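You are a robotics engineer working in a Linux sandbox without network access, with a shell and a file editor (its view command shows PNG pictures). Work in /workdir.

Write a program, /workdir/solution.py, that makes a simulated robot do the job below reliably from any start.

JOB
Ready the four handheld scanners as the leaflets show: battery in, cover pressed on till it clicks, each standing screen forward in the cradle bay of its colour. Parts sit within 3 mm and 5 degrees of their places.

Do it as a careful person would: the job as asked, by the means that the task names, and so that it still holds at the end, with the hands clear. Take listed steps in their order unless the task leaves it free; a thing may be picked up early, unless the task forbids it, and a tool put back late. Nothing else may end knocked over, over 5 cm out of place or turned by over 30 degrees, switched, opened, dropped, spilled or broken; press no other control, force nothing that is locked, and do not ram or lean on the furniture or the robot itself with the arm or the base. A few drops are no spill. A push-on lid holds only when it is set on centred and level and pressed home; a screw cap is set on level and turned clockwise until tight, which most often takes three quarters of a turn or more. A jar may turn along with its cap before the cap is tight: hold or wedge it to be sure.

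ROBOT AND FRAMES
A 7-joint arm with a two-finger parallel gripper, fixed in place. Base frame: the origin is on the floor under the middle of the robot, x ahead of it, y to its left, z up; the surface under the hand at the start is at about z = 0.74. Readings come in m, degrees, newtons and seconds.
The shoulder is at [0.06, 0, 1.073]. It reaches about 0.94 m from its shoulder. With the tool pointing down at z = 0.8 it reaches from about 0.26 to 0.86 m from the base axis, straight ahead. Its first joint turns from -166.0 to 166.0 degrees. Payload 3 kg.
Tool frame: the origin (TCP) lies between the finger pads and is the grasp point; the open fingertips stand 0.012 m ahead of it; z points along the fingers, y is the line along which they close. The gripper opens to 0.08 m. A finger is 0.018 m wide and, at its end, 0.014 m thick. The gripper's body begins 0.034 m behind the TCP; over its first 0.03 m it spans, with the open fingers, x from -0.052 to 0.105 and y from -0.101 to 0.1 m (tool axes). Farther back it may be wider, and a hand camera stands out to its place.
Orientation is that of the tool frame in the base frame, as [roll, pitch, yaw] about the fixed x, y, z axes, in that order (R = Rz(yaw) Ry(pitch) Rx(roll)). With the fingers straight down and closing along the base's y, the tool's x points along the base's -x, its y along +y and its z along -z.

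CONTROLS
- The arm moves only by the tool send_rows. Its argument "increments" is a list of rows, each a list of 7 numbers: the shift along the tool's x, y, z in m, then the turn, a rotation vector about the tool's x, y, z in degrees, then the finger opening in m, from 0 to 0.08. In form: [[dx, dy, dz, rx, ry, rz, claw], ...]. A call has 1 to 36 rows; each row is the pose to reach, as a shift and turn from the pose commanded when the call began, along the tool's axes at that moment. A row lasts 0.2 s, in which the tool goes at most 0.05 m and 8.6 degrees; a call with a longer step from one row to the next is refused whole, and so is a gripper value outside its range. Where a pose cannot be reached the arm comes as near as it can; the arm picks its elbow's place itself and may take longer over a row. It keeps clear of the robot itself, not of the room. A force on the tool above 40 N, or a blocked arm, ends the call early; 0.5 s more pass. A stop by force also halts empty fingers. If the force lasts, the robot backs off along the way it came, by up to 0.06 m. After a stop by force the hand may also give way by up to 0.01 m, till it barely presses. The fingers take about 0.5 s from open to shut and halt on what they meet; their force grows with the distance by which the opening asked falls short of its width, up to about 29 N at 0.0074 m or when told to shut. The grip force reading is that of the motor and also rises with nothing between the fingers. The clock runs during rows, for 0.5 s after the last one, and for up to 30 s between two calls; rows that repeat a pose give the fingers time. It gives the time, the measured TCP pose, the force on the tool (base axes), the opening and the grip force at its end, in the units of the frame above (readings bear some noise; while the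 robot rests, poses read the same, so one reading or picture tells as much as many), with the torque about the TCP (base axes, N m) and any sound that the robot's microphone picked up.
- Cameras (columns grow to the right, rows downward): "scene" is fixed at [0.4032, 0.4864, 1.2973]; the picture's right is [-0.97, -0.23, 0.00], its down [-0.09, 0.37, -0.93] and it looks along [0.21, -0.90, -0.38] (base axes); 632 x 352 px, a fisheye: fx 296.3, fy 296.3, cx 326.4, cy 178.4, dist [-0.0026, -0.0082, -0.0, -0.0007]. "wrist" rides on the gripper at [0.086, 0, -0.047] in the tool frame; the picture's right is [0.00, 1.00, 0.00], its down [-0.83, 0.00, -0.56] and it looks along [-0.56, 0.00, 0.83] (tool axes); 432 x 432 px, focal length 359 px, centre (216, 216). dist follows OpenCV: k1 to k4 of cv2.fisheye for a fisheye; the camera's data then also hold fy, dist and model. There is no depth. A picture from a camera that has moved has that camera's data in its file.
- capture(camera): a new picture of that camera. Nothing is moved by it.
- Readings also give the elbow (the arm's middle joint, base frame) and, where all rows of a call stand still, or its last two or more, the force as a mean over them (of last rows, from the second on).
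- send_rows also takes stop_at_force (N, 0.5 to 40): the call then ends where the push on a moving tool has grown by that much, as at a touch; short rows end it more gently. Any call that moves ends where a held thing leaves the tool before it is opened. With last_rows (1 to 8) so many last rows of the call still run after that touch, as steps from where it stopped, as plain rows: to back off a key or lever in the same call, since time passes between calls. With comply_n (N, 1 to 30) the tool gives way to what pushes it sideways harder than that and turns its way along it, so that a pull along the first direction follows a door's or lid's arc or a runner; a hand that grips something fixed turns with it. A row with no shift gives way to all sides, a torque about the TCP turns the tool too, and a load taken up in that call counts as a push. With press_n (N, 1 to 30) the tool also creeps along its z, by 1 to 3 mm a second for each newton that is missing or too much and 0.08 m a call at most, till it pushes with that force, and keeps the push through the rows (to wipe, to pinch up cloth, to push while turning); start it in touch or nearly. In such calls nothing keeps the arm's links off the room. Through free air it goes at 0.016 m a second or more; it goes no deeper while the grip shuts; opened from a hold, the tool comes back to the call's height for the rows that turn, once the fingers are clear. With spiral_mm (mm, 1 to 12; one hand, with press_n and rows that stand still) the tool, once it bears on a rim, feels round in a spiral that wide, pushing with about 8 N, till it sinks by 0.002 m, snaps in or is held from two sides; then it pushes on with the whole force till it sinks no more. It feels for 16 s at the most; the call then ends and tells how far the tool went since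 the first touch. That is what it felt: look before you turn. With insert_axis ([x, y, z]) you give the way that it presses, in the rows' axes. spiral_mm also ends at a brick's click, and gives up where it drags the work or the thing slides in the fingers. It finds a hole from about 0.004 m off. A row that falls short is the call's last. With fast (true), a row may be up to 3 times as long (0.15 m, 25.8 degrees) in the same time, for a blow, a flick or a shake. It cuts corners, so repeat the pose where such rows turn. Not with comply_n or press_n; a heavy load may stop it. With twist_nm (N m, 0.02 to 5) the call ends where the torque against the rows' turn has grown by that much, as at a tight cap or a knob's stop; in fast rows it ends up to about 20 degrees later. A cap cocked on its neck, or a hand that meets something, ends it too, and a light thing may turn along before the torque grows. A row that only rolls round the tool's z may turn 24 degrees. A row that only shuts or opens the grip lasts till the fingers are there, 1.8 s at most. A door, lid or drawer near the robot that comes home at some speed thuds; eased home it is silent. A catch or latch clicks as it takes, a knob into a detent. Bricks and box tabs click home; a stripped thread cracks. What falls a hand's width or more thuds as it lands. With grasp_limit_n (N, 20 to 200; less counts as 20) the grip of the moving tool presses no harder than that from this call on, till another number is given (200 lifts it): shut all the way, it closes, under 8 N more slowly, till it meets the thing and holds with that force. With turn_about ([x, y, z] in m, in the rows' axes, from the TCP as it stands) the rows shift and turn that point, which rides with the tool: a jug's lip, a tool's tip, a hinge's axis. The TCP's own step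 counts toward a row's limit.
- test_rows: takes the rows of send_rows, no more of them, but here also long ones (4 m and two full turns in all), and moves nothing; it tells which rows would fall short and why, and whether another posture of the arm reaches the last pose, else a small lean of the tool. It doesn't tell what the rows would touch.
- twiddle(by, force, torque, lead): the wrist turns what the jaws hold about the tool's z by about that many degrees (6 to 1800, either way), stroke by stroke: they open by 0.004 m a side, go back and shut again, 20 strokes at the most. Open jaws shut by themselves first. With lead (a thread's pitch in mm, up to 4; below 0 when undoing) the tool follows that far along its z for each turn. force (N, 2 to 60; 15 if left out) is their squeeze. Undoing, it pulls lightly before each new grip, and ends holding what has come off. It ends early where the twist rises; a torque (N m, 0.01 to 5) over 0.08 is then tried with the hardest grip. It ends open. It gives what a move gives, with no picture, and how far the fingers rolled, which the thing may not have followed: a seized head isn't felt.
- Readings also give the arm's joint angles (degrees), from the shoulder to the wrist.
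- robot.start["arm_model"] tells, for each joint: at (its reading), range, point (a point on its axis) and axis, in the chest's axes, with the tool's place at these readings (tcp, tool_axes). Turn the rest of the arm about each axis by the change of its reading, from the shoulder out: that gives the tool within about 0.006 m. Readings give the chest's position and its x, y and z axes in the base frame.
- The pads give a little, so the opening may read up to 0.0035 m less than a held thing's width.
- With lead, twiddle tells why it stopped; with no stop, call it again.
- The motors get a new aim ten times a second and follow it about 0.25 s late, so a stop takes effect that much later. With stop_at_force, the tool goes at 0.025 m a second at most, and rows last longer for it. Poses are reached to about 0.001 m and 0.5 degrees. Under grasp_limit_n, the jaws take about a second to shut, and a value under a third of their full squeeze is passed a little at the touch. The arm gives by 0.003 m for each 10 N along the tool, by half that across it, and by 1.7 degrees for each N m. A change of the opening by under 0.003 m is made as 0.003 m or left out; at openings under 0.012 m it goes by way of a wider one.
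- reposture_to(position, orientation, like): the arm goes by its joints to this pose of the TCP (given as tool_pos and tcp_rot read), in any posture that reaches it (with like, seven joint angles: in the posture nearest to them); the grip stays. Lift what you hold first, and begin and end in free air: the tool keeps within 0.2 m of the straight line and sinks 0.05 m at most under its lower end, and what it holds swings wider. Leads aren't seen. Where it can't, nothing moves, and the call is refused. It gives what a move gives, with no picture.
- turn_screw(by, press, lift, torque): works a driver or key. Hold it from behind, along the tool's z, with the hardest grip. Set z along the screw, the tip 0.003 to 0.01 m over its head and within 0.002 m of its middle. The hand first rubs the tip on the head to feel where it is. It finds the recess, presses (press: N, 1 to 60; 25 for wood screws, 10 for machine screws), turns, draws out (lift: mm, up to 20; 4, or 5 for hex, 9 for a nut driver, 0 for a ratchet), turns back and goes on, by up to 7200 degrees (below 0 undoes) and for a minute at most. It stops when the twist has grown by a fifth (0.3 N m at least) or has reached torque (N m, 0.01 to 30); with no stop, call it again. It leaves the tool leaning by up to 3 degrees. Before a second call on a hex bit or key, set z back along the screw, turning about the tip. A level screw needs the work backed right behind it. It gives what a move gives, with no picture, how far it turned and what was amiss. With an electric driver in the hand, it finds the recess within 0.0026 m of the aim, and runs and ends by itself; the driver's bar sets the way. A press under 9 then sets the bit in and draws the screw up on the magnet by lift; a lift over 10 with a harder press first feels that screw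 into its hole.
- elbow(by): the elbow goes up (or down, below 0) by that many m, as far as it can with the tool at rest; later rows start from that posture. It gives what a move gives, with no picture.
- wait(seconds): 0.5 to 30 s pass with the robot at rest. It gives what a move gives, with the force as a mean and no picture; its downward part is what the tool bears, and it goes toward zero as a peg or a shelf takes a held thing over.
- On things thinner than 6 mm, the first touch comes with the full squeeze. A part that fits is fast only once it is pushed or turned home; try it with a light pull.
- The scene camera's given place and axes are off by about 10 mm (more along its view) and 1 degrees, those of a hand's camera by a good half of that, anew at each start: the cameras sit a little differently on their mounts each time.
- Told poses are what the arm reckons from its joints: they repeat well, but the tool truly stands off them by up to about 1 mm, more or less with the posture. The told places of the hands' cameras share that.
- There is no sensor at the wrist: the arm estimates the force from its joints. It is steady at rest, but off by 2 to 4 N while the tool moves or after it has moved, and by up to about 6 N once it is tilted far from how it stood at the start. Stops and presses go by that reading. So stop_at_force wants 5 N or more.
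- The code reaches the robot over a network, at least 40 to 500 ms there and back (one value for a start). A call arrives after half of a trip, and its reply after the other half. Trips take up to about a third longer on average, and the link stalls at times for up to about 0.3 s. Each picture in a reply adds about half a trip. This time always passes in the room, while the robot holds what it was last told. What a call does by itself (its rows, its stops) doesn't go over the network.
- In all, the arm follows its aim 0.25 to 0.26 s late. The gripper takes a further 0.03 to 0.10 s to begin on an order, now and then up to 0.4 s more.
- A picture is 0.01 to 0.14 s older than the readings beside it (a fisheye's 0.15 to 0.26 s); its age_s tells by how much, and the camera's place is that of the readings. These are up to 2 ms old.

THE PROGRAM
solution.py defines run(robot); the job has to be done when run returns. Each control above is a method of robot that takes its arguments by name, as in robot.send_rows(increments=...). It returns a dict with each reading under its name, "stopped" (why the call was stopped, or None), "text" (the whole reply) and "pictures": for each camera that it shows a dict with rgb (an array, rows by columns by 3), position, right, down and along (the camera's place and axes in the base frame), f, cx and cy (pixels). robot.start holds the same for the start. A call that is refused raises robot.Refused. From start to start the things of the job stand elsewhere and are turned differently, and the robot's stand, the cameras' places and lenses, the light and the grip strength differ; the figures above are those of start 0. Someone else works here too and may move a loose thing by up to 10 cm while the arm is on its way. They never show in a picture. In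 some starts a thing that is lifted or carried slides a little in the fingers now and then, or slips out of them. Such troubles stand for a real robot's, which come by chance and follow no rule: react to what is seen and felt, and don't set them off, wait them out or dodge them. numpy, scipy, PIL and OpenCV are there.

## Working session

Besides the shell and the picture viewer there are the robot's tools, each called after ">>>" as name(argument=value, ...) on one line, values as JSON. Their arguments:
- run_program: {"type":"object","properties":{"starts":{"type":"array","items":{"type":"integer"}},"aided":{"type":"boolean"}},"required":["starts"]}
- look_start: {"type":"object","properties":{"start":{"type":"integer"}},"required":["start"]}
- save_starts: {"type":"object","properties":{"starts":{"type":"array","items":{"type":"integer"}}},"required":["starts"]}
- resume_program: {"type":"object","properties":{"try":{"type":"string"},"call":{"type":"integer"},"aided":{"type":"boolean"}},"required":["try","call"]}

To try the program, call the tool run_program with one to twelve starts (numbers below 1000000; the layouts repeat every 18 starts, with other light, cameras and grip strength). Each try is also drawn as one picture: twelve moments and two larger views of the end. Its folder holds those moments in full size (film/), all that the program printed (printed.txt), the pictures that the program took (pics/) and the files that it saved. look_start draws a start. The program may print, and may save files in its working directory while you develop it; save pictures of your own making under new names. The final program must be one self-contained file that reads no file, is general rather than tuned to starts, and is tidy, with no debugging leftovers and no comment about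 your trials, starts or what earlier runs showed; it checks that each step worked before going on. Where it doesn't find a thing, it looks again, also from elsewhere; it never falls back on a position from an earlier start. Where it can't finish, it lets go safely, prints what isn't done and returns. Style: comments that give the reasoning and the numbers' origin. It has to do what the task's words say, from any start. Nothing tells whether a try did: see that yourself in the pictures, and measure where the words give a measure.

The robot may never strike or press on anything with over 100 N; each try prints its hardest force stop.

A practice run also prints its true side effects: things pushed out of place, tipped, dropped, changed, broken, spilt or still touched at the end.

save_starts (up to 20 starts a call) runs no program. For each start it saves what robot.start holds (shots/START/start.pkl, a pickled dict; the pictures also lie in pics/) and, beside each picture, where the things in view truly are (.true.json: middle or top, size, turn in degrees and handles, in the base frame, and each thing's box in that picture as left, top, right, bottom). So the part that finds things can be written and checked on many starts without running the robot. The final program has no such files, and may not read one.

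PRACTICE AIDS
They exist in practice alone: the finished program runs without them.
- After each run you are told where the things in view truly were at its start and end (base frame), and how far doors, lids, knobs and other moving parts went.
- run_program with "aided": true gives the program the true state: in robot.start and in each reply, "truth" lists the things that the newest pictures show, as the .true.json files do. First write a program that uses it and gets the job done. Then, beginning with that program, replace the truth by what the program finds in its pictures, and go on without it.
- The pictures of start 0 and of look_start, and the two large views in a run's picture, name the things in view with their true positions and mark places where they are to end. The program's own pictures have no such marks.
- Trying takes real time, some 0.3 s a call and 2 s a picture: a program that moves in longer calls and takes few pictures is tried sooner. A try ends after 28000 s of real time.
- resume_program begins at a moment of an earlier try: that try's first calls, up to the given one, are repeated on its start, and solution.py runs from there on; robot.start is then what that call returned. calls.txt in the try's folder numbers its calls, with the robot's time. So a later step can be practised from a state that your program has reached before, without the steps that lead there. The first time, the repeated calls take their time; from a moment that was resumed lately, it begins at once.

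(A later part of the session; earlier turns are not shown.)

```bash
cd /workdir && ls && ls runs | tail -30 && tail -60 runs/028_start13/log.txt
```

```text
__pycache__
col.py
core.py
dev.py
e1.py
e2.py
e3.py
e4.py
e5.py
e6.py
e7.py
e8.py
ed.py
g1.py
g2.py
g3.py
g4.py
geo.py
hang.py
held.py
inj.py
inj2.py
inj3.py
inj4.py
lib0.py
mk.sh
off.py
pics
plot.py
runs
seg.py
sheet.py
shots
solution.py
src
st1.py
start0
t1.py
t2.py
t3.py
t4.py
t5.py
t6.py
t7.py
t8.py
t9.py
tmp
view.py
why.py
x1.py
025_start52
025_start53
025_start54
025_start55
025_start56
025_start57
025_start58
025_start59
026_start1
026_start19
026_start2
026_start21
026_start23
026_start27
026_start29
026_start33
026_start4
026_start8
027_start10
027_start12
027_start5
027_start6
027_start7
027_start9
028_start11
028_start13
028_start14
028_start16
028_start17
028_start9
REACH_FOR yellow scanner cpu 46
SET_DOWN cpu 46
!! SETBACK there is no way to take the yellow scanner
RECOVER cpu 47
   c554 send 2  t 976.3 [553.7, 0.6, 1069.6] F [-0.8, -1.9, 0.8] o 0.068 0.0 q [-8, -18, 8, 144, 4, 33, -3] 
SEEK cpu 47
  -> seek []
SET_DOWN cpu 47
SHIFT yellow scanner cpu 47
REACH_FOR yellow scanner cpu 47
SET_DOWN cpu 47
!! SETBACK there is no way to take the yellow scanner
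SEEK cpu 48
  -> seek []
DOCK yellow scanner cpu 48
SET_DOWN cpu 48
SHIFT yellow scanner cpu 48
REACH_FOR yellow scanner cpu 48
SET_DOWN cpu 48
!! SETBACK there is no way to take the yellow scanner
RECOVER cpu 49
   c555 send 2  t 979.6 [553.7, 0.6, 1069.6] F [-0.9, -2.0, 0.9] o 0.068 0.0 q [-8, -18, 8, 144, 4, 33, -3] 
SEEK cpu 49
  -> seek []
DOCK yellow scanner cpu 49
SET_DOWN cpu 49
SHIFT yellow scanner cpu 49
REACH_FOR yellow scanner cpu 49
SET_DOWN cpu 49
!! SETBACK there is no way to take the yellow scanner
RECOVER cpu 50
   c556 send 2  t 981.7 [553.7, 0.6, 1069.6] F [-0.8, -1.7, 0.9] o 0.068 0.1 q [-8, -18, 8, 144, 4, 33, -3] ['mean force: [-1.03, -1.91, 0.87]']
SEEK cpu 50
  -> seek []
DOCK yellow scanner cpu 50
SET_DOWN cpu 50
SHIFT yellow scanner cpu 50
REACH_FOR yellow scanner cpu 50
SET_DOWN cpu 50
!! SETBACK there is no way to take the yellow scanner
RECOVER cpu 52
   c557 send 2  t 983.9 [553.7, 0.5, 1069.6] F [-1.1, -1.8, 0.9] o 0.068 0.0 q [-8, -18, 8, 144, 4, 33, -3] ['mean force: [-1.06, -1.9, 0.9]']
SEEK cpu 52
  -> seek []
DOCK yellow scanner cpu 52
SET_DOWN cpu 52
SHIFT yellow scanner cpu 52
REACH_FOR yellow scanner cpu 52
SET_DOWN cpu 52
!! SETBACK there is no way to take the yellow scanner
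SEEK cpu 53
  -> seek []
SET_DOWN cpu 53
   c558 send 2  t 986.1 [553.7, 0.6, 1069.6] F [-1.0, -1.9, 0.9] o 0.068 0.0 q [-8, -18, 8, 144, 4, 33, -3] 
   c559 send 4  t 987.6 [553.7, 0.5, 1069.6] F [-1.1, -1.9, 1.0] o 0.068 0.1 q [-8, -18, 8, 144, 4, 33, -3] ['mean force: [-1.07, -1.91, 0.9]']
  LOOK v119 c560
    fit in_berth red scanner q 0.80 seen 0.80 d ([0.2, -0.1, 0.3], [0.1, 0.4, 0.1]) ('T', 'red handh', [1.1, 0.0, 1.0], 90.0, 90)
    fit in_berth green scanner q 0.77 seen 0.79 d ([0.2, -0.1, -0.3], [1.0, 0.4, 0.0]) ('T', 'green han', [0.2, 0.1, 1.0], 90.0, 90)
    fit in_berth white scanner q 0.69 seen 0.82 d ([0.6, -0.9, -1.4], [0.9, 0.2, 0.0]) ('T', 'white han', [-1.1, -0.1, 1.5], 90.0, 90)
END cpu 53
```

```bash
cd /workdir && cat src/p7_plan.py
```

```text
# ------------------------------------------------------------------------------------ planning

LOOK_BACK = 0.08      # from this far back along the fingers, the grasp point is mid-picture
HOVER = 0.042         # above its berth, a scanner's tail is 12 mm above the bay's mouth
CRUISE = 0.058        # whatever is carried clears the cradle's 46 mm
# Fingertips above a thing's underside. On a battery they must end above the well's rim (8 mm).
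TIP_HEIGHT = {"battery": 0.0095, "cover": 0.0025, "scanner": 0.0015}
PIVOT_X = 0.052       # a scanner is held here to swing down; its head then clears the palm by 10 mm
HANG_SHORT = 27       # the pads' friction stops that swing about this far short of upright
LEAN_SPARE = 5        # the hand can dock it leaning more than need be, but not less

# Skew is by how much the fingers stand askew to the thing. Roll is by how much the hand's pitch is
# to change before the thing is set down again.
Grip = namedtuple("Grip", "aim opening width in_hand skew roll", defaults=[0, 0])
# The grip that a hanging scanner is brought back to when it is laid down on its screen.
LAID = Grip(np.zeros(5), WIDE, 2 * HALF["scanner"][1], frame((-PIVOT_X, 0, 0.005), 180 * X))


def grips(thing, pose, axes=(1,), slides=(0,), pitches=(0,), skews=(0,), lifts=(0,)):
    """Ways to take a thing, as (awkwardness, Grip).

    The fingers close along one of its axes, slid along the other level one by a share of its
    length. They may lean to reach farther, stand askew to get past a neighbour, and hold it
    higher up.
    """
    up = np.abs(pose[2, :3]).argmax()
    for axis, side in product(axes, (-1, 1)):
        width, slope = 2 * thing.half[axis], abs(pose[2, axis])
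        if slope > 0.5 or width > 0.07:
            continue
        yaw, other = bearing(side * pose[:3, axis]) - 90, 3 - axis - up
        along = pose[:3, other] * np.clip(thing.half[other] - 0.012, 0, PIVOT_X)
        # The tips end as far below its top as when it lies flat, and reach its lower side too.
        tips = thing.half[up] - 2 * thing.half[2] + TIP_HEIGHT[thing.kind] - slope * width / 2
        for slide, pitch, lift in product(slides, pitches, lifts):
            lean = np.radians(abs(pitch))
            high = tips + lift + FINGERTIP * np.cos(lean) + 0.009 * np.sin(lean)
            aim = np.array([*(pose[:3, 3] + slide * along + high * Z), yaw, pitch])
            in_hand = inv(tool_pose(aim)) @ pose
            for skew, play in product(skews, (0.007, 0.0025)):
                opening = width / np.cos(np.radians(skew)) + 0.0003 * abs(skew) + 2 * play
                cost = (abs(pitch) / 15 + abs(skew) / 6 + abs(slide) + (axis != 1) / 2 + lift * 100
                        + slope * 8)
                yield cost, Grip(aim + [0, 0, 0, skew, 0], min(opening, WIDE), width, in_hand, skew)


def landing(grip):
    """The pose of a gripped thing, level and the way up that it is to be set down."""
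    return level(tool_pose(grip.aim + [0, 0, 0, 0, grip.roll]) @ grip.in_hand)


def hanging(pitch):
    """A scanner's pose in the hand, if it is upright when the hand has this pitch.

    It swings about the pads' edge and not their middle, which shifts it by about 10 mm each way.
    """
    pose = frame((0.01, 0, PIVOT_X + 0.009))
    pose[:3, :3] = np.transpose([-Z, -Y, -X])
    return frame(turn=pitch * Y) @ pose


def hangs(in_hand):
    """Whether a scanner, held like this, is about upright with its screen to the camera."""
    return in_hand[0, 2] < -0.7


class Planner:
    """Chooses grips, places and routes that the arm reaches without touching anything else."""

    def __init__(self, bench, arm):
        self.bench, self.arm = bench, arm

    def room(self, aims, opening, boxes, load=None):
        """The least clearance of the hand and its load (points) at these aims; -1 out of reach."""
        if not all(reachable(aim) for aim in aims):
            return -1
        points = hand_points(opening)
        points = points if load is None else np.concatenate([points, load])
        return min(self.bench.clearance(carry(tool_pose(aim), points), boxes) for aim in aims)

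    def effort(self, aim):
        """Small costs for the way there, and for a wrist far from the middle of its range."""
        turn = polar(aim)[3]
        return (np.linalg.norm(aim[:2] - self.arm.aim[:2]) + abs(turn - 30) / 400
                + abs(turn - polar(self.arm.aim)[3]) / 300)

    def best_grip(self, options, boxes, least_room=0.0, then=lambda grip: []):
        """The least awkward grip, preferring 6 mm of room; then(grip) lists the aims to follow."""
        best, best_cost = None, np.inf
        options = [(cost + self.effort(grip.aim), grip) for cost, grip in options]
        for cost, grip in sorted(options, key=lambda option: option[0]):
            if cost >= best_cost:
                break
            room = self.room([grip.aim], grip.opening, boxes)
            if room >= least_room:
                way = [backed(grip.aim, back) for back in (0.02, 0.045, LOOK_BACK)] + then(grip)
                room = min(room, self.room(way, grip.opening, boxes))
            cost += max(0.006 - room, 0) / 0.002
            if room >= least_room and cost < best_cost:
                best, best_cost = grip, cost
        return best

    def plain_grip(self, part, pose=None):
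        """Straight down across the middle of a part: the only grip that is used for fitting it."""
        pose = part.pose if pose is None else pose
        if angle(pose[:3, 2], Z) > 3:
            return None
        return self.best_grip(grips(part, pose), self.bench.boxes([part]) + part.boxes(pose), 0.001)

    def roll_grip(self, thing, pose):
        """For a thing that lies the wrong way up: a grip for giving it a quarter turn.

        The hand takes it by its near end, leaning forward, and sets it down leaning 90 degrees
        farther back. That stands it on its far end, or lays a standing part on its underside.
        """
        scanner = thing.kind == "scanner"
        if pose[2, 2] > 0.5 or tilt(pose) > 8 or scanner and pose[2, 0] > 0.5:
            return None
        axis = 1 if abs(pose[2, 1]) < 0.5 else 2 if scanner else 0
        slides = (-1, 1) if abs(pose[2, 2]) > 0.5 or scanner else (0,)
        options = []
        for _, grip in grips(thing, pose, [axis], slides, (20, 30, 40)):
            grip = grip._replace(roll=-90)
            after = landing(grip)
            righted = after[2, 0] > 0.5 if scanner else after[2, 2] > -0.5
            radius, _, _, turn, pitch = polar(grip.aim)
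            # Any nearer than 0.5 m, leaning forward would fold the elbow to its stop.
            if righted and abs(turn) < IN_PLANE and 0.5 < radius < polar(aim_of(pose))[0] + 0.005:
                options.append((-pitch / 15, grip))       # the less it ends leaning, the better
        return self.best_grip(options, self.bench.boxes())

    def any_grip(self, thing):
        """Any grip that will do for moving a thing to a better place, or turning it over."""
        lifts = {"battery": (-0.006, 0), "cover": (0,), "scanner": (-0.003, 0.003, 0.009)}
        options = grips(thing, thing.pose, (0, 1, 2), (0, -0.5, 0.5, -0.95, 0.95),
                        (0, -10, 10, -18, 18, -26, -33, -40), (0, -10, 10, -20, 20),
                        lifts[thing.kind])
        # A standing scanner can be laid down only if it is held as it hangs after the swing.
        if thing.kind == "scanner" and thing.pose[2, 0] > 0.7:
            options = [(cost + 3 * (not hangs(grip.in_hand)), grip) for cost, grip in options]
        return self.roll_grip(thing, thing.pose) or self.best_grip(options, self.bench.boxes())

    def seat_aim(self, scanner, kind, in_hand):
        """The aim that seats a part, held like this, on the scanner, either end forward."""
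        pose, boxes = scanner.pose, self.bench.boxes([scanner])
        if angle(pose[:3, 2], Z) > 3:
            return None
        aims = [aim_for(pose @ SEAT[kind] @ frame(turn=turn * Z), in_hand) for turn in (0, 180)]
        aims = [aim for aim in aims if reachable(aim, 0.004) and self.room(
            [aim, raised(aim, LOOK_BACK)], 2 * HALF[kind][1] + 0.012, boxes) > 0.002]
        return min(aims, key=self.effort, default=None)

    def dock_pitch(self, scanner):
        """The lean of the hand that reaches over this scanner's bay, with some to spare."""
        berth = self.bench.berth(scanner)
        above = [*carry(berth, np.array([0.06, 0, 0.01])), bearing(berth[:3, 2])]
        return LEAN_SPARE + next((pitch for pitch in range(25)
                                  if all(reachable(raised(np.array(above + [pitch]), up), 0.004)
                                         for up in (0, HOVER))), 25)

    def dock_aim(self, scanner, in_hand):
        """The aim that stands a scanner, held like this, in its bay."""
        aim = aim_for(self.bench.berth(scanner), in_hand)
        way = [aim, raised(aim, HOVER)]
        fits = self.room(way, 2 * scanner.half[1] + 0.012, self.bench.boxes()) > 0
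        return aim if fits and all(reachable(aim, 0.002) for aim in way) else None

    def swing(self, scanner, grip, up_to=60):
        """The aims that raise a scanner by its head to this slope, its tail staying where it is.

        The hand leans as it rises, so that the scanner ends at the angle that its bay calls for.
        """
        tail = grip.in_hand[:3, 0] * -1
        way = tool_pose(grip.aim)[:3, :3] @ tail
        # With the camera at the head end the fingertips swing forward, else backward.
        lean = self.dock_pitch(scanner) - np.sign(tail[0]) * HANG_SHORT
        aims = []
        for slope in range(12, up_to + 1, 12):
            arm = np.interp(slope, (0, 60), (PIVOT_X, hanging(0)[2, 3])) + scanner.half[0]
            shift = arm * ((1 - np.cos(np.radians(slope))) * way + np.sin(np.radians(slope)) * Z)
            aims.append(grip.aim + [*shift, 0, lean * min(slope / 60, 1)])
        return aims + [raised(aims[-1], 0.012)]

    def head_grip(self, scanner, pose=None, others=()):
        """A grip near the head from which the scanner swings down with its screen to the camera."""
        pose = scanner.pose if pose is None else pose
        options = [(cost, grip) for cost, grip in grips(scanner, pose, slides=(-1, 1))
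                   if inv(grip.in_hand)[0, 3] > 0 and grip.in_hand[1, 1] < 0
                   and abs(pose[2, 2]) > 0.99]
        boxes = self.bench.boxes([scanner]) + list(others)
        return self.best_grip(options, boxes, 0.003, lambda grip: self.swing(scanner, grip))

    def resting_aim(self, pose, in_hand):
        """The aim that brings the held thing down to this pose, or the fingertips to the table."""
        aim = aim_for(pose, in_hand)
        tips = carry(tool_pose(aim), hand_points(WIDE))[:, 2].min()
        return raised(aim, max(self.bench.camera.table + 0.002 - tips, 0))

    def clear_patch(self, thing, grip, suits):
        """The aim for setting the held thing down near the robot, well clear of the rest."""
        boxes, opening = self.bench.boxes(), grip.width + 0.012
        flat = resting(thing, landing(grip), self.bench.camera.table)
        flat[:2, 3] = 0
        start = self.resting_aim(flat, grip.in_hand)
        options = []
        for radius, azimuth, turn in product(np.arange(0.38, 0.65, 0.04), range(-90, 135, 4),
                                             range(0, 360, 45)):
            x, y = from_polar(radius, azimuth, 0)[:2]
            if self.bench.depth_inland(np.array([x, y])) > thing.half[0] + 0.04:
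                move = frame((x, y, 0), (azimuth + turn - start[3]) * Z)
                aim = np.r_[carry(move, start[:3]), azimuth + turn, start[4]]
                options.append((self.effort(aim) + 2 * abs(radius - 0.52), move @ flat, aim))
        options.sort(key=lambda option: option[0])
        outside = shell(thing.half, 0.015)
        outside = outside[carry(flat, outside)[:, 2] > flat[2, 3]]
        for wanted, margin in ((suits, 0.03), (suits, 0.012), (None, 0.02), (None, 0.006)):
            for _, pose, aim in options:
                way = [aim, raised(aim, CRUISE), backed(aim, LOOK_BACK)]
                if (reachable(aim) and self.bench.clearance(carry(pose, outside), boxes) > margin
                        and self.room(way, opening, boxes) > 0.004
                        and (not wanted or wanted(pose) or self.roll_grip(thing, pose))):
                    return aim
        return None

    def route(self, goal, load):
        """Aims that lead to the goal: up, across and down, drawn in or higher where needed."""
        here, boxes = self.arm.aim, self.bench.boxes()
        opening = max(self.arm.opening, self.arm.claw)
        points = hand_points(opening) if load is None else np.r_[hand_points(opening), load]
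        depth = max(aim[2] - carry(tool_pose(aim), points)[:, 2].min() for aim in (here, goal))
        for extra, radius in product((0, 0.04, 0.12, 0.16), (1, 0.64, 0.54, 0.44)):
            top = self.bench.camera.table + CRUISE + depth + extra
            first, last = (raised(aim, max(top - aim[2], 0)) for aim in (here, goal))
            inner = [from_polar(radius, *polar(aim)[1:]) for aim in (first, last)
                     if polar(aim)[0] > radius]
            way = [first, *inner, last]
            if abs(first[4]) > STEEP > abs(last[4]):      # upright first, then turn the wrist
                way[1:-1] = [np.r_[aim[:4], 0] for aim in way[:-1]]
            between_them = [aim for a, b in zip(way, way[1:]) for aim in between(a, b, 0.025, 10)]
            if self.room(between_them[:-1] or [last], opening, boxes, load) > 0.004:
                way = [here, *way, goal]
                return [b for a, b in zip(way, way[1:-1]) if np.abs(a - b).max() > 0.001] + [goal]
        return None
```

```bash
cd /workdir && cat src/p8_job.py
```

```text
# ------------------------------------------------------------------------------------- the job

# Rings of survey views, as (radius, height above the table, pitch): the whole table, then its
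# near part from steeply above, then its far part from closer by.
RINGS = ((0.41, 0.30, 0), (0.37, 0.28, -22), (0.55, 0.22, -5))
# Calibration views of one scanner, as (wrist turn, pitch, distance).
ROUND_VIEWS = ((-80, -10, 0.2), (-20, 18, 0.22), (0, -28, 0.19), (60, 0, 0.17), (100, -25, 0.24),
               (160, 0, 0.2))
TOUCH = 7             # N; the arm's force reading wanders by up to 4 N on the move
PINCH = (5.3, 10)     # N; with less a scanner slides as it swings, with more it may not swing
TRIES = 8             # at each step of each scanner


class Job:
    def __init__(self, robot):
        self.arm, self.bench = Arm(robot), Bench()
        self.plan = Planner(self.bench, self.arm)
        self.camera = self.bench.camera
        self.held = self.grip = self.in_hand = None
        self.azimuths = []        # those in which there is table
        self.charted = []         # the views from which the table is mapped
        self.searches = Counter()     # since each loss

    # ---- moving

    def load(self):
        """Points on the held thing, in tool axes."""
        return skin(self.held.boxes(self.in_hand), 0.02) if self.held else None

    def check_hold(self):
        # The pads give, so the opening reads up to 3.5 mm less than the width that is held.
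        if self.held and (self.arm.opening < self.grip.width - 0.005
                          or self.arm.reply["finger_force"] < 2):
            thing, self.held = self.held, None
            thing.pose, thing.held = self.arm.tool @ self.in_hand, False
            self.bench.lose(thing)
            raise Setback(f"the {thing.name} slipped out of the fingers")

    def move(self, aims, **how):
        """A move through free air: any stop is a setback."""
        stopped = self.arm.follow(aims, **how)
        self.check_hold()
        if stopped:
            raise Setback(stopped)

    def settle(self, aim, within=0.0009):
        """Go on to the aim if the hand is off it by more than the arm's own scatter."""
        for _ in range(2):
            if self.arm.miss(aim) > within:
                self.move([aim])
        if self.arm.miss(aim) > max(within, 0.004):
            self.arm.unwind(self.camera.table + 0.28)
            raise Setback("the arm does not get to its aim")

    def travel(self, goal, within=0.003):
        self.arm.lift_elbow()
        way = self.plan.route(goal, self.load())
        if way is None:
            raise Setback("there is no clear way for the hand")
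        self.move(way)
        self.settle(goal, within)

    def lower(self, aim, force=TOUCH, step=0.005):
        """Go to the aim, or till a touch. Gives by how much the hand ends above the aim."""
        for again in (False, True):       # a false touch does not come again in the same place
            if again:
                self.move([raised(self.arm.aim, 0.002)])
            stopped = self.arm.follow([aim], step=step, stop_at_force=force)
            self.check_hold()
            if not stopped or self.arm.aim[2] - aim[2] < 0.006:
                break
        return self.arm.aim[2] - aim[2]

    def let_go(self, play=0.006):
        """Open just enough, and draw back along the fingers."""
        thing, self.held = self.held, None
        thing.pose, thing.held = self.arm.tool @ self.in_hand, False
        self.arm.grip(self.grip.width + 2 * play)
        self.move([backed(self.arm.aim, LOOK_BACK)])

    # ---- looking

    def look(self):
        picture = self.arm.robot.capture(camera="wrist")["pictures"]["wrist"]
        held = self.held.boxes(self.arm.tool @ self.in_hand, 0.002) if self.held else []
        return View(picture, self.arm.tool, self.arm.opening, self.camera, held)

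    def view_from(self, aim):
        self.travel(aim, 0.01)
        return self.look()

    def sweep(self):
        """The first ring of views, both ways from where the hand is till the table ends."""
        radius, height, pitch = RINGS[0]
        start = 20 * np.clip(round(polar(self.arm.aim)[1] / 20), -4, 4)
        first = self.arm.robot.start["pictures"]["wrist"]["rgb"]
        self.camera.white, views = table_colour([first]), {}
        for way in (20, -20) if start > 20 else (-20, 20):
            for azimuth in np.arange(start + way * bool(views), np.sign(way) * SWING, way):
                aim = from_polar(radius, azimuth, self.camera.table + height, 0, pitch)
                view = self.view_from(aim)
                share = view.layer("table").mean()
                if share > 0.3 or azimuth == start:
                    views[azimuth] = view
                if share < 0.4 and azimuth != start:
                    break
        self.azimuths = sorted(views)
        return list(views.values())

    def ring(self, radius, height, pitch):
        azimuths = self.azimuths
        if polar(self.arm.aim)[1] > np.mean(azimuths):
            azimuths = azimuths[::-1]
        aims = [from_polar(radius, azimuth, self.camera.table + height, 0, pitch)
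                for azimuth in azimuths]
        return [self.view_from(aim) for aim in aims
                if self.plan.room([aim], WIDE, self.bench.boxes()) > 0.01]

    def look_at(self, point, distance, pitches=(-12, 5, -28), turns=(0, 40, -40, 90, 180)):
        """A view with the point in its middle, by the first wrist turn and pitch that will do."""
        azimuth = polar(np.r_[point, 0, 0])[1]
        for turn, pitch in product(turns, pitches):
            aim = viewpoint(point, azimuth + turn, pitch, distance)
            if self.plan.room([aim], WIDE, self.bench.boxes(), self.load()) > 0.01:
                return self.view_from(aim)
        raise Setback("there is no place to look from")

    def get_bearings(self):
        """Find the scanners and the cradle, calibrate the camera, then find everything anew."""
        bench, views = self.bench, self.sweep()
        bench.forget()
        for ring in (None, *RINGS[1:]):
            views += self.ring(*ring) if ring else []
            bench.find_scanners(views)
            bench.find_cradle(views)
            if not bench.cradle.lost:
                break
        else:
            raise Setback("the cradle is not to be seen")
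        bench.chart(views)
        self.calibrate()
        # Only a view of the whole row rules out a fit that is one bay off.
        views.append(self.look_at(carry(bench.cradle.pose, np.array([-0.03, 0, 0.02])), 0.4))
        bench.forget()
        bench.find_scanners(views)
        bench.find_cradle(views[-1:])
        bench.chart(views)
        bench.find_parts(views)
        bench.chart(views)
        self.charted = views

    def calibrate(self):
        """The camera sits some 5 mm off its told place, and the well has under 1 mm of play."""
        bench = self.bench
        for scanner in sorted((scanner for scanner in bench.scanners if not scanner.lost),
                              key=lambda s: abs(polar(aim_of(s.pose))[0] - 0.5)):
            top = scanner.pose[:3, 3] + scanner.half[2] * Z
            azimuth, others, matches = polar(aim_of(scanner.pose))[1], bench.boxes([scanner]), []
            for turn, pitch, distance in ROUND_VIEWS:
                aim = viewpoint(top, azimuth + turn, pitch, distance)
                if self.plan.room([aim], WIDE, bench.boxes()) > 0.015:
                    _, match = search(self.view_from(aim), scanner, [scanner.pose], table_shifts(6),
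                                      ANYHOW, others)
                    if match and match.quality > GOOD:
                        matches.append(match)
            if len(matches) >= 4 and calibrate(self.camera, scanner, matches, others):
                return
        raise Setback("the camera could not be calibrated")

    def inspect(self, place):
        """Look from four sides at where something went missing."""
        point, views = np.r_[place[:2], self.camera.table], []
        self.rise(0.24)           # a scanner may have landed upright, and 0.15 m tall
        for turn in (-75, 0, 75, 170):
            with suppress(Setback):
                views.append(self.look_at(point + 0.02 * Z, 0.36, (-8, 5, -25), [turn]))
        if views:
            self.bench.find_fallen(point, views)
            self.bench.absorb(views)

    def seek(self):
        """Look for whatever is missing: first where things were last, then all over the table."""
        bench = self.bench
        # What three searches have not turned up is no longer on the table.
        if not self.charted or not bench.missing() or self.searches[len(bench.traces)] == 3:
            return
        self.searches[len(bench.traces)] += 1
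        for name, place in bench.traces[:-4:-1]:
            if name in bench.missing():
                self.inspect(place)
        for ring in (RINGS[1], RINGS[0], RINGS[2]):
            if bench.missing():
                views = self.ring(*ring)
                self.charted += views
                bench.chart(self.charted)
                bench.absorb(views)

    # ---- taking and setting down

    def reach_for(self, thing, choose):
        """Bring the open fingers round a thing, after a last look: it may have been moved."""
        self.set_down()
        for looks in range(5):
            grip = choose()
            if grip is None:
                raise Setback(f"there is no way to take the {thing.name}")
            above = backed(grip.aim, LOOK_BACK)
            if looks and self.arm.miss(above) < 0.015:
                break
            self.arm.claw = WIDE
            if grip.roll:     # the wrist will pass through straight, so the elbow must be in plane
                self.travel(np.r_[raised(above, 0.03)[:4], 0], 0.01)
                self.arm.lift_elbow(3)
            self.travel(above, 0.01)
            self.bench.absorb([self.look()], thing)
            if thing.lost:
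                raise Setback(f"the {thing.name} is no longer where it was")
        else:
            raise Setback(f"the {thing.name} does not keep still")
        self.arm.claw = grip.opening
        self.move([above])
        if self.lower(grip.aim) > 0.003:
            raise Setback(f"the fingers met something beside the {thing.name}")
        self.settle(grip.aim, 0.0015)
        return grip

    def close_on(self, thing, grip, claw=0.0):
        self.arm.grip(claw)
        # A thing that is taken askew may stay so; the 18 mm pads then read 0.5 mm more a degree.
        if not -0.0035 < self.arm.opening - grip.width < 0.0035 + 0.0005 * abs(grip.skew):
            self.arm.grip(grip.opening)
            self.bench.lose(thing)
            raise Setback(f"the fingers did not get the {thing.name}")
        self.held, self.grip, self.in_hand = thing, grip, grip.in_hand
        thing.held = True

    def take(self, thing, choose):
        self.close_on(thing, self.reach_for(thing, choose))
        self.move([raised(self.arm.aim, CRUISE)], step=0.02)

    def set_down(self, suits=None):
        """Put whatever is held on a clear patch of table, one that suits if there is any."""
        thing, plan, way = self.held, self.plan, None
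        if thing is None:
            return
        # A hanging scanner is laid on its screen: the swing is undone, the table turning it back.
        lay = thing.kind == "scanner" and hangs(self.in_hand)
        grip = LAID if lay else self.grip
        suits = suits or lay and (lambda pose: plan.head_grip(thing, pose))
        for _ in range(4):
            aim = plan.clear_patch(thing, grip, suits)
            if aim is None and grip.roll:     # the leaning hand needs more room than there is
                grip = grip._replace(roll=0)
                aim = plan.clear_patch(thing, grip, suits)
            if aim is None:
                raise Setback(f"there is no room to set the {thing.name} down")
            looked = way is not None
            way = plan.swing(thing, grip._replace(aim=aim), 84) if lay else [raised(aim, CRUISE)]
            if looked and self.arm.miss(way[-1]) < 0.015:
                break
            self.travel(way[-1])
            self.bench.absorb([self.look()])
        if lay:
            self.move(way[::-1], step=0.01, turn=4)
        # Slowly, for the table is hard and a stop takes a quarter of a second.
        self.lower(raised(aim, -0.002), 15 if lay else TOUCH, 0.002)
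        self.in_hand = grip.in_hand
        self.let_go()
        # It may have skidded by a centimetre, which is too far for the outline to be pulled.
        view, put = self.look(), resting(thing, level(thing.pose), self.camera.table)
        pose, match = search(view, thing, [put], table_shifts(3), self.camera.lying,
                             self.bench.boxes([thing]))
        thing.pose = pose if match and match.quality > GOOD else put
        self.bench.absorb([view], thing)

    def shift(self, thing, suits):
        """Move a thing that is too far, hemmed in or the wrong way up till it lies better."""
        for _ in range(5):        # two quarter turns, a move before each, and one to spare
            self.take(thing, lambda: self.plan.any_grip(thing))
            self.set_down(suits)
            if thing.lost:
                raise Setback(f"the {thing.name} is not where it was put")
            if suits(thing.pose) or angle(thing.pose[:3, 2], Z) < 3:
                return
        raise Setback(f"the {thing.name} cannot be turned over")

    # ---- battery and cover

    def measure_part(self, view):
        """Measure how the held part sits in the fingers: it may have slid.

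        Too little of it shows to tell a tilt. If it is too dark to make out, it is taken not to
        have moved; the height at which it touches down will tell otherwise.
        """
        part, tool = self.held, view.tool
        pose, match = refine(view, part, tool @ self.in_hand, SLID, (), tool[:3, :3])
        # Its weight only draws it outward, so a fit that has it farther in has caught a wrong edge.
        if match.share() > 0.4 and (inv(tool) @ pose - self.grip.in_hand)[2, 3] > -0.002:
            self.in_hand = inv(tool) @ pose
        view.held = part.boxes(tool @ self.in_hand, 0.002)

    def holds_squarely(self, kind):
        """Whether the hand has such a part, in a hold that lets it be seated."""
        if self.held is None or self.held.kind != kind or self.grip.width != 2 * HALF[kind][1]:
            return False
        x, _, z = carry(inv(self.in_hand), FINGERTIP * Z)
        tips = z + HALF[kind][2] - TIP_HEIGHT[kind]      # how much higher than they should be
        return angle(self.in_hand[:3, 2], -Z) < 4 and abs(x) < 0.01 and -0.003 < tips < 0.005

    def fetch(self, kind):
        """Take a loose part by the plain grip, moving it within reach first if need be."""
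        plan = self.plan
        self.set_down()
        for last in (False, True):
            parts = sorted(self.bench.loose(kind), key=lambda part: polar(aim_of(part.pose))[0])
            part = next(filter(plan.plain_grip, parts), None)
            if part:
                return self.take(part, partial(plan.plain_grip, part))
            part = None if last else next(filter(plan.any_grip, parts), None)
            if not part:
                raise Setback(f"no {kind} can be reached")
            self.shift(part, partial(plan.plain_grip, part))

    def measure_scanner(self, view, scanner, boxes):
        """Measure a scanner from close by. Its height is left free, as the arm's is 1 mm off."""
        pose, match = refine(view, scanner, scanner.pose, self.camera.lying,
                             self.bench.boxes([scanner]) + boxes)
        # From very close the hand may hide all but the lengthwise edges.
        same = gap(pose, scanner.pose) < 0.003 and (match.quality if match.seen > 0.35
                                                    else match.share()) > FAIR
        if not same and match.quality < GOOD:
            self.bench.lose(scanner)
            raise Setback(f"the {scanner.name} is no longer where it was")
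        scanner.pose = pose

    def line_up(self, scanner, part):
        """Hover over the seat, and steer by pictures that show both the part and the scanner."""
        for looks in range(4):
            aim = self.plan.seat_aim(scanner, part.kind, self.in_hand)
            if aim is None:
                raise Setback(f"the {scanner.name} cannot be reached")
            # From any lower, the part's edge would be lost in its own shadow.
            if looks and self.arm.miss(raised(aim, 0.04)) < 0.004:
                break
            self.travel(raised(aim, 0.04))
            view = self.look()
            self.measure_part(view)
            if not self.holds_squarely(part.kind):
                raise Setback(f"the {part.name} has slid in the fingers")
            self.measure_scanner(view, scanner, view.held)
        self.move([raised(aim, 0.016)], step=0.015)       # 7 mm above the first touch
        self.settle(raised(aim, 0.016))
        return aim

    def seat(self, scanner, part):
        """Lower the held part onto its seat. Tells whether it went home."""
        aim = self.line_up(scanner, part)
        # A part that has caught on the rim stays 8 mm up; a cover rests 1.5 mm up till pressed.
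        if self.lower(raised(aim, -0.002), step=0.003) < 0.0065:
            view = self.look()
            self.measure_scanner(view, scanner, view.held)
            off = inv(scanner.pose @ SEAT[part.kind]) @ self.arm.tool @ self.in_hand
            if np.hypot(*off[:2, 3]) < 0.004 and (part.kind == "battery" or self.click()):
                return True
        self.move([raised(self.arm.aim, 0.025)], step=0.01)
        return False

    def fit(self, scanner, kind):
        """Put a battery into a scanner, or click a cover onto it, and see that it sits."""
        plan = self.plan
        nominal = inv(tool_pose([0, 0, 0.01, 0, 0]))
        if plan.seat_aim(scanner, kind, nominal) is None:
            self.shift(scanner, lambda pose: plan.head_grip(scanner, pose, self.full_row(scanner)))
        if not self.holds_squarely(kind):
            self.fetch(kind)
        part = self.held
        if not (self.seat(scanner, part) or self.seat(scanner, part)):
            self.set_down()       # a fresh grip undoes any slide that the pictures did not show
            raise Setback(f"the {kind} does not go onto the {scanner.name}")
        self.let_go()
        self.check_seat(scanner, part)
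        self.bench.parts.remove(part)
        scanner.fitted.append(kind)
        scanner.redraw()

    def click(self):
        """Press the held cover, harder each time, till its catch is heard."""
        for force in (0, 16, 23, 30):
            if force:
                self.arm.send([self.arm.aim] * 7, press_n=force)
            if any(sound in self.arm.reply["text"] for sound in ("snap", "click")):
                self.arm.send([self.arm.aim])    # ease off, or the fingers would sink on opening
                return True
        return False

    def check_seat(self, scanner, part):
        """See that the part sits as it should. If not, it counts as a loose one again."""
        view = self.look()
        try:
            self.measure_scanner(view, scanner, part.boxes(scanner.pose @ SEAT[part.kind], 0.001))
        except Setback:
            return        # moved since, with the part: it will be looked for with the part on
        seat = scanner.pose @ SEAT[part.kind]
        part.pose, match = refine(view, part, seat, (0.002, 0.002, 0.002, 2, 2, 2),
                                  [(scanner.pose, scanner.half - 0.0005)])
        askew, unseen = gap(part.pose, seat) > 0.003 or tilt(part.pose) > 5, match.quality < FAIR
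        # A black cover may be hard to make out, but its click outweighs a poor picture.
        if (askew and match.quality > GOOD) if part.kind == "cover" else (askew or unseen):
            if unseen:
                self.bench.lose(part)
            raise Setback(f"the {part.kind} does not sit right on the {scanner.name}")

    # ---- the cradle

    def full_row(self, scanner):
        """The boxes that the other scanners will fill once they stand in their bays."""
        return [box for other in self.bench.scanners if other is not scanner
                for box in other.boxes(self.bench.berth(other))]

    def make_way(self, scanner):
        """Move a scanner if it cannot be raised where it lies, now or when the others stand."""
        def suits(pose):
            return self.plan.head_grip(scanner, pose, self.full_row(scanner))

        self.set_down()
        if scanner.lost:
            raise Setback(f"the {scanner.name} is no longer where it was")
        if not suits(scanner.pose):
            self.shift(scanner, suits)

    def pinch(self):
        """Hold the scanner so lightly that it can swing. The grip goes in steps of 3 to 6 N."""
        short = 0.0004
        for _ in range(9):
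            self.arm.grip(self.grip.width + 0.004)   # the fingers make no move under 3 mm
            self.arm.grip(self.grip.width - short)
            force = self.arm.reply["finger_force"]
            if PINCH[0] < force < PINCH[1]:
                break
            short += 0.0003 if force < PINCH[1] else -0.0002

    def measure_hang(self, view):
        """Measure how the scanner hangs in the fingers. Gives the pitch that sets it upright."""
        scanner, tool, axes = self.held, view.tool, view.tool[:3, :3]
        pose, match = refine(view, scanner, tool @ self.in_hand, SWUNG, (), axes)
        if match.quality < GOOD:
            # Beyond these angles its screen would be seen edge on, and fit any line.
            guesses = [tool @ hanging(pitch) for pitch in range(-28, 41, 4)]
            shifts = grid(range(-6, 7), [0], range(-5, 7)) * 0.002 @ axes.T
            other, rival = search(view, scanner, guesses, shifts, SWUNG, (), axes)
            if rival and rival.quality > match.quality:
                pose, match = other, rival
        # Its sides may be lost against what is behind it, but not the frame of its screen.
        if match.quality < FAIR and match.share(match.points["painted"]) < 0.9:
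            raise Setback(f"the {scanner.name} cannot be made out in the fingers")
        self.in_hand = inv(tool) @ pose
        view.held = scanner.boxes(pose, 0.002)
        return bearing(-self.in_hand[2::-2, 0])

    def raise_up(self, scanner):
        """Take a scanner near its head, and let it swing down between the pads."""
        grip = self.reach_for(scanner, lambda: self.plan.head_grip(scanner))
        self.close_on(scanner, grip)
        self.pinch()
        way, wanted = self.plan.swing(scanner, grip), self.plan.dock_pitch(scanner)
        self.in_hand = hanging(wanted)
        try:
            self.arm.send([aim for a, b in zip([self.arm.aim, *way], way)
                           for aim in between(a, b, 0.012, 4)] + [way[-1]] * 2)
            self.check_hold()
            for again in (True, True, False):
                pitch = self.measure_hang(self.look())
                # Upright on the spot: a wrist that has passed through straight must return so.
                self.lean(pitch)
                holds = [frame(turn=spare * Y) @ self.in_hand for spare in (-2, 2)]
                if not again or all(self.plan.dock_aim(scanner, h) is not None for h in holds):
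                    break
                self.turn_on_tail(wanted)
        finally:
            if self.held:
                self.arm.grip(0)

    def turn_on_tail(self, pitch):
        """Stand the loosely held scanner on the table, which keeps it upright as the hand leans."""
        pose = self.arm.tool @ self.in_hand
        # Going 2 mm too far, and 3 mm more on the way, only slides it deeper between the pads.
        down = raised(self.arm.aim, -gap(resting(self.held, pose, self.camera.table), pose) - 0.002)
        leant = raised(np.r_[down[:4], pitch], -0.003)
        self.move([down, leant, raised(leant, 0.015)], step=0.004, turn=2.5)
        self.in_hand = hanging(pitch)

    def lean(self, pitch):
        """Change the hand's pitch where it is, rising as far as that needs."""
        for rise in (0.012, 0.03, 0.06, 0.1):
            start = raised(self.arm.aim, rise)
            end = np.r_[start[:4], pitch]
            if self.plan.room(between(start, end, 1, 6), self.arm.opening, self.bench.boxes(),
                              self.load()) > 0.004:
                return self.move([start, end], turn=5)
        raise Setback("there is no room to lean the hand")

    def dock(self, scanner):
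        """Stand a scanner in its bay, and see that it stands right."""
        bench, cradle = self.bench, self.bench.cradle
        if scanner.docked:        # it slipped, but into its place
            return
        self.make_way(scanner)
        self.raise_up(scanner)
        for _ in range(3):
            for looks in range(4):
                aim = self.plan.dock_aim(scanner, self.in_hand)
                if aim is None:
                    raise Setback(f"the {scanner.name} hangs at the wrong angle for its bay")
                if looks and self.arm.miss(raised(aim, HOVER)) < 0.002:
                    break
                self.travel(raised(aim, HOVER))
                view = self.look()
                self.measure_hang(view)
                pose, match = refine(view, cradle, cradle.pose, (0.002, 0.002, 0, 0, 0, 0.2),
                                     bench.boxes([cradle]) + view.held)
                if match.quality > GOOD and len(match.points) > 30:
                    cradle.pose = pose
            self.settle(raised(aim, HOVER))
            if self.lower(raised(aim, -0.003), force=10, step=0.004) < 0.007:
                break
            self.move([raised(aim, HOVER)], step=0.01)
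        else:
            raise Setback(f"the {scanner.name} does not go into its bay")
        self.let_go()
        if not bench.in_berth(scanner, self.look()):
            bench.lose(scanner)
            raise Setback(f"the {scanner.name} does not stand right in its bay")

    # ---- the whole

    def rise(self, height):
        """Go straight up to this height above the table, or as near to it as the arm can."""
        short = max(0, self.camera.table + height - self.arm.aim[2])
        self.arm.follow([raised(self.arm.aim, short)], step=0.02)
        self.check_hold()

    def recover(self):
        """After a setback: get clear, find what has gone astray, and take it off other things."""
        self.rise(0.1)
        self.seek()
        for part in self.bench.loose("battery") + self.bench.loose("cover"):
            flat = resting(part, level(part.pose), self.camera.table)
            if (gap(flat, part.pose) > 0.004 or tilt(part.pose) > 3) and self.plan.any_grip(part):
                self.shift(part, partial(self.plan.plain_grip, part))

    def attempt(self, step, *arguments):
        """Carry out a step, recovering from setbacks. Tells whether it was done."""
        setbacks = Counter()
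        # Bad luck is worth another try, but not the same setback over and over.
        while setbacks.total() < TRIES and max(setbacks.values(), default=0) < TRIES // 2:
            try:
                if setbacks:
                    self.recover()
                else:
                    self.seek()
                for thing in arguments:
                    if isinstance(thing, Thing) and thing.lost:
                        raise Setback(f"the {thing.name} is not to be found")
                step(*arguments)
                return True
            except Setback as setback:
                print(f"Setback: {setback}.")
                setbacks[str(setback)] += 1
        return False

    def work(self):
        scanners = self.bench.scanners
        for kind, before in (("battery", []), ("cover", ["battery"])):
            for scanner in scanners:
                if scanner.fitted == before:
                    self.attempt(self.fit, scanner, kind)
        ready = [each for each in scanners if "cover" in each.fitted and not each.docked]
        for scanner in ready:
            self.attempt(self.make_way, scanner)
        for scanner in ready:
            self.attempt(self.dock, scanner)

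    def stand_back(self):
        """End with empty fingers, well clear of everything, and see that the row still stands."""
        bench = self.bench
        with suppress(Setback):
            self.set_down()
        with suppress(Setback):
            if self.held:         # with no clear patch to be had, it goes on whatever is below
                self.lower(np.r_[self.arm.aim[:2], self.camera.table, self.arm.aim[3:]])
                self.let_go()
        self.rise(0.25)
        standing = [scanner for scanner in bench.scanners if scanner.docked]
        if standing:
            view = self.look_at(carry(bench.cradle.pose, 0.11 * Z), 0.4, (20, 5))
            for scanner in standing:
                bench.in_berth(scanner, view)

    def report(self):
        for scanner in self.bench.scanners:
            undone = [f"no {kind}" for kind in SEAT if kind not in scanner.fitted]
            undone += [] if scanner.docked else ["not in its bay"]
            if undone:
                print(f"Not done: the {scanner.name} ({', '.join(undone)}).")


def run(robot):
    job = Job(robot)
    if job.attempt(job.get_bearings):
        for _ in range(2):        # what failed at first may work once the table is emptier
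            job.work()
            job.attempt(job.stand_back)
            if all(scanner.docked for scanner in job.bench.scanners):
                break
    else:
        job.attempt(job.stand_back)
    job.report()
```

```bash
cd /workdir && grep -n "SETBACK\|INJ\|yellow" runs/028_start13/log.txt | sed -n 1,200p | cut -c1-220 | awk '/INJ/{f=1} f' | head -90; cat inj4.py; ls runs/028_start13 | tail -12
```

```text
456:!! INJECT stand yellow scanner
463:!! INJECT side
464:REACH_FOR yellow scanner cpu 16
468:    fit contradicted yellow scanner q 0.71 seen 1.00 d ([-0.4, -0.8, -0.9], [-0.4, -0.0, 0.0]) ('T', 'yellow ha', [-0.1, -0.2, 0.4], -117.0, 90)
492:    fit contradicted yellow scanner q 0.11 seen 1.00 d ([-3.7, -4.2, -0.3], [-0.0, 0.0, 7.2]) ('T', 'blue batt', [10.5, -9.9, -14.3], 9.0, 91)
493:!! SETBACK injected yellow scanner
508:    fit in_berth yellow scanner q 0.00 seen 0.00 d ([0.0, 0.0, -0.0], [0.0, 0.0, 0.0]) ('T', 'black bat', [179.0, 69.9, 61.8], -102.0, 0)
509:    fit in_berth yellow scanner q 0.00 seen 0.00 d ([0.0, 0.0, -0.0], [0.0, 0.0, 0.0]) ('T', 'black bat', [179.0, 69.9, 61.8], -102.0, 0)
510:    fit in_berth yellow scanner q 0.00 seen 0.00 d ([0.0, 0.0, -0.0], [0.0, 0.0, 0.0]) ('T', 'black bat', [179.0, 69.9, 61.8], -102.0, 0)
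511:    fit in_berth yellow scanner q 0.00 seen 0.00 d ([0.0, 0.0, -0.0], [0.0, 0.0, 0.0]) ('T', 'black bat', [179.0, 69.9, 61.8], -102.0, 0)
513:DOCK yellow scanner cpu 21
515:SHIFT yellow scanner cpu 21
516:REACH_FOR yellow scanner cpu 21
536:REACH_FOR yellow scanner cpu 22
557:    fit contradicted yellow scanner q 0.01 seen 0.94 d ([-0.0, 0.3, 0.8], [0.1, 0.0, -0.0]) ('T', 'black bat', [-55.3, 9.7, 45.8], -64.0, 0)
558:!! SETBACK the yellow scanner is not where it was put
573:    fit in_berth yellow scanner q 0.00 seen 0.00 d ([0.0, 0.0, -0.0], [0.0, 0.0, 0.0]) ('T', 'black bat', [179.0, 69.9, 61.8], -102.0, 0)
574:    fit in_berth yellow scanner q 0.00 seen 0.00 d ([0.0, 0.0, -0.0], [0.0, 0.0, 0.0]) ('T', 'black bat', [179.0, 69.9, 61.8], -102.0, 0)
575:    fit in_berth yellow scanner q 0.00 seen 0.00 d ([0.0, 0.0, -0.0], [0.0, 0.0, 0.0]) ('T', 'black bat', [179.0, 69.9, 61.8], -102.0, 0)
576:    fit in_berth yellow scanner q 0.00 seen 0.00 d ([0.0, 0.0, -0.0], [0.0, 0.0, 0.0]) ('T', 'black bat', [179.0, 69.9, 61.8], -102.0, 0)
577:    fit contradicted yellow scanner q 0.72 seen 1.00 d ([0.1, -0.1, -0.1], [0.3, -0.1, -0.2]) ('T', 'yellow ha', [-0.4, 0.1, 1.5], -113.0, 110)
579:DOCK yellow scanner cpu 26
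581:SHIFT yellow scanner cpu 26
582:REACH_FOR yellow scanner cpu 26
584:!! SETBACK there is no way to take the yellow scanner
589:DOCK yellow scanner cpu 27
591:SHIFT yellow scanner cpu 27
592:REACH_FOR yellow scanner cpu 27
594:!! SETBACK there is no way to take the yellow scanner
599:DOCK yellow scanner cpu 29
601:SHIFT yellow scanner cpu 29
602:REACH_FOR yellow scanner cpu 29
604:!! SETBACK there is no way to take the yellow scanner
609:DOCK yellow scanner cpu 30
611:SHIFT yellow scanner cpu 30
612:REACH_FOR yellow scanner cpu 30
614:!! SETBACK there is no way to take the yellow scanner
651:!! INJECT stand red scanner
658:!! SETBACK injected red scanner
760:!! INJECT stand green scanner
767:!! INJECT side
794:!! SETBACK injected green scanner
851:    fit contradicted yellow scanner q 0.66 seen 1.00 d ([-1.0, 0.2, 0.0], [-0.5, 0.0, 0.2]) ('T', 'yellow ha', [0.5, -0.2, 1.7], -113.0, 110)
983:SHIFT yellow scanner cpu 44
984:REACH_FOR yellow scanner cpu 44
986:!! SETBACK there is no way to take the yellow scanner
992:SHIFT yellow scanner cpu 45
993:REACH_FOR yellow scanner cpu 45
995:!! SETBACK there is no way to take the yellow scanner
1001:SHIFT yellow scanner cpu 46
1002:REACH_FOR yellow scanner cpu 46
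1004:!! SETBACK there is no way to take the yellow scanner
1010:SHIFT yellow scanner cpu 47
1011:REACH_FOR yellow scanner cpu 47
1013:!! SETBACK there is no way to take the yellow scanner
1016:DOCK yellow scanner cpu 48
1018:SHIFT yellow scanner cpu 48
1019:REACH_FOR yellow scanner cpu 48
1021:!! SETBACK there is no way to take the yellow scanner
1026:DOCK yellow scanner cpu 49
1028:SHIFT yellow scanner cpu 49
1029:REACH_FOR yellow scanner cpu 49
1031:!! SETBACK there is no way to take the yellow scanner
1036:DOCK yellow scanner cpu 50
1038:SHIFT yellow scanner cpu 50
1039:REACH_FOR yellow scanner cpu 50
1041:!! SETBACK there is no way to take the yellow scanner
1046:DOCK yellow scanner cpu 52
1048:SHIFT yellow scanner cpu 52
1049:REACH_FOR yellow scanner cpu 52
1051:!! SETBACK there is no way to take the yellow scanner
# ===== fault injection (development only): leave scanners standing or on their side =====
import random as _rnd
_J={'n':0,'force':False}
_hangs=hangs
def hangs(h): return _J['force'] or _hangs(h)
_raise=Job.raise_up
def raise_up(s,scanner):
    _raise(s,scanner)
    if 'seed' not in _J: _J['seed']=1; _rnd.seed(int(s.arm.robot.start['pictures']['wrist']['rgb'].astype(int).sum()))
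    if _J['n']<3 and scanner.name not in _J:
        _J['n']+=1; _J[scanner.name]=1; L('!! INJECT stand',scanner.name)
        g=s.grip._replace(aim=s.arm.aim,in_hand=s.in_hand); eff=s.plan.effort; want=_rnd.uniform(-100,190); rr=_rnd.uniform(.4,.66)
        s.plan.effort=lambda aim: abs(polar(aim)[3]-want)/50+10*abs(polar(aim)[0]-rr)+abs(polar(aim)[1]-20)/200
        aim=s.plan.clear_patch(scanner,g,None); del s.plan.effort
        s.travel(raised(aim,0.03)); s.lower(raised(aim,-0.003),7,0.003); s.let_go(); scanner.pose=resting(scanner,level(scanner.pose),s.camera.table)
        if _rnd.random()<0.5:
            L('!! INJECT side'); ch=lambda: s.plan.best_grip(grips(scanner,scanner.pose,(2,),(0,),(0,),(0,),(0.003,)),s.bench.boxes())
            s.take(scanner,ch); _J['force']=True
            try: s.set_down()
            finally: _J['force']=False
        if not scanner.lost: s.bench.lose(scanner)
        raise Setback('injected '+scanner.name)
Job.raise_up=raise_up
v108.pkl
v109.pkl
v110.pkl
v111.pkl
v112.pkl
v113.pkl
v114.pkl
v115.pkl
v116.pkl
v117.pkl
v118.pkl
v119.pkl
```

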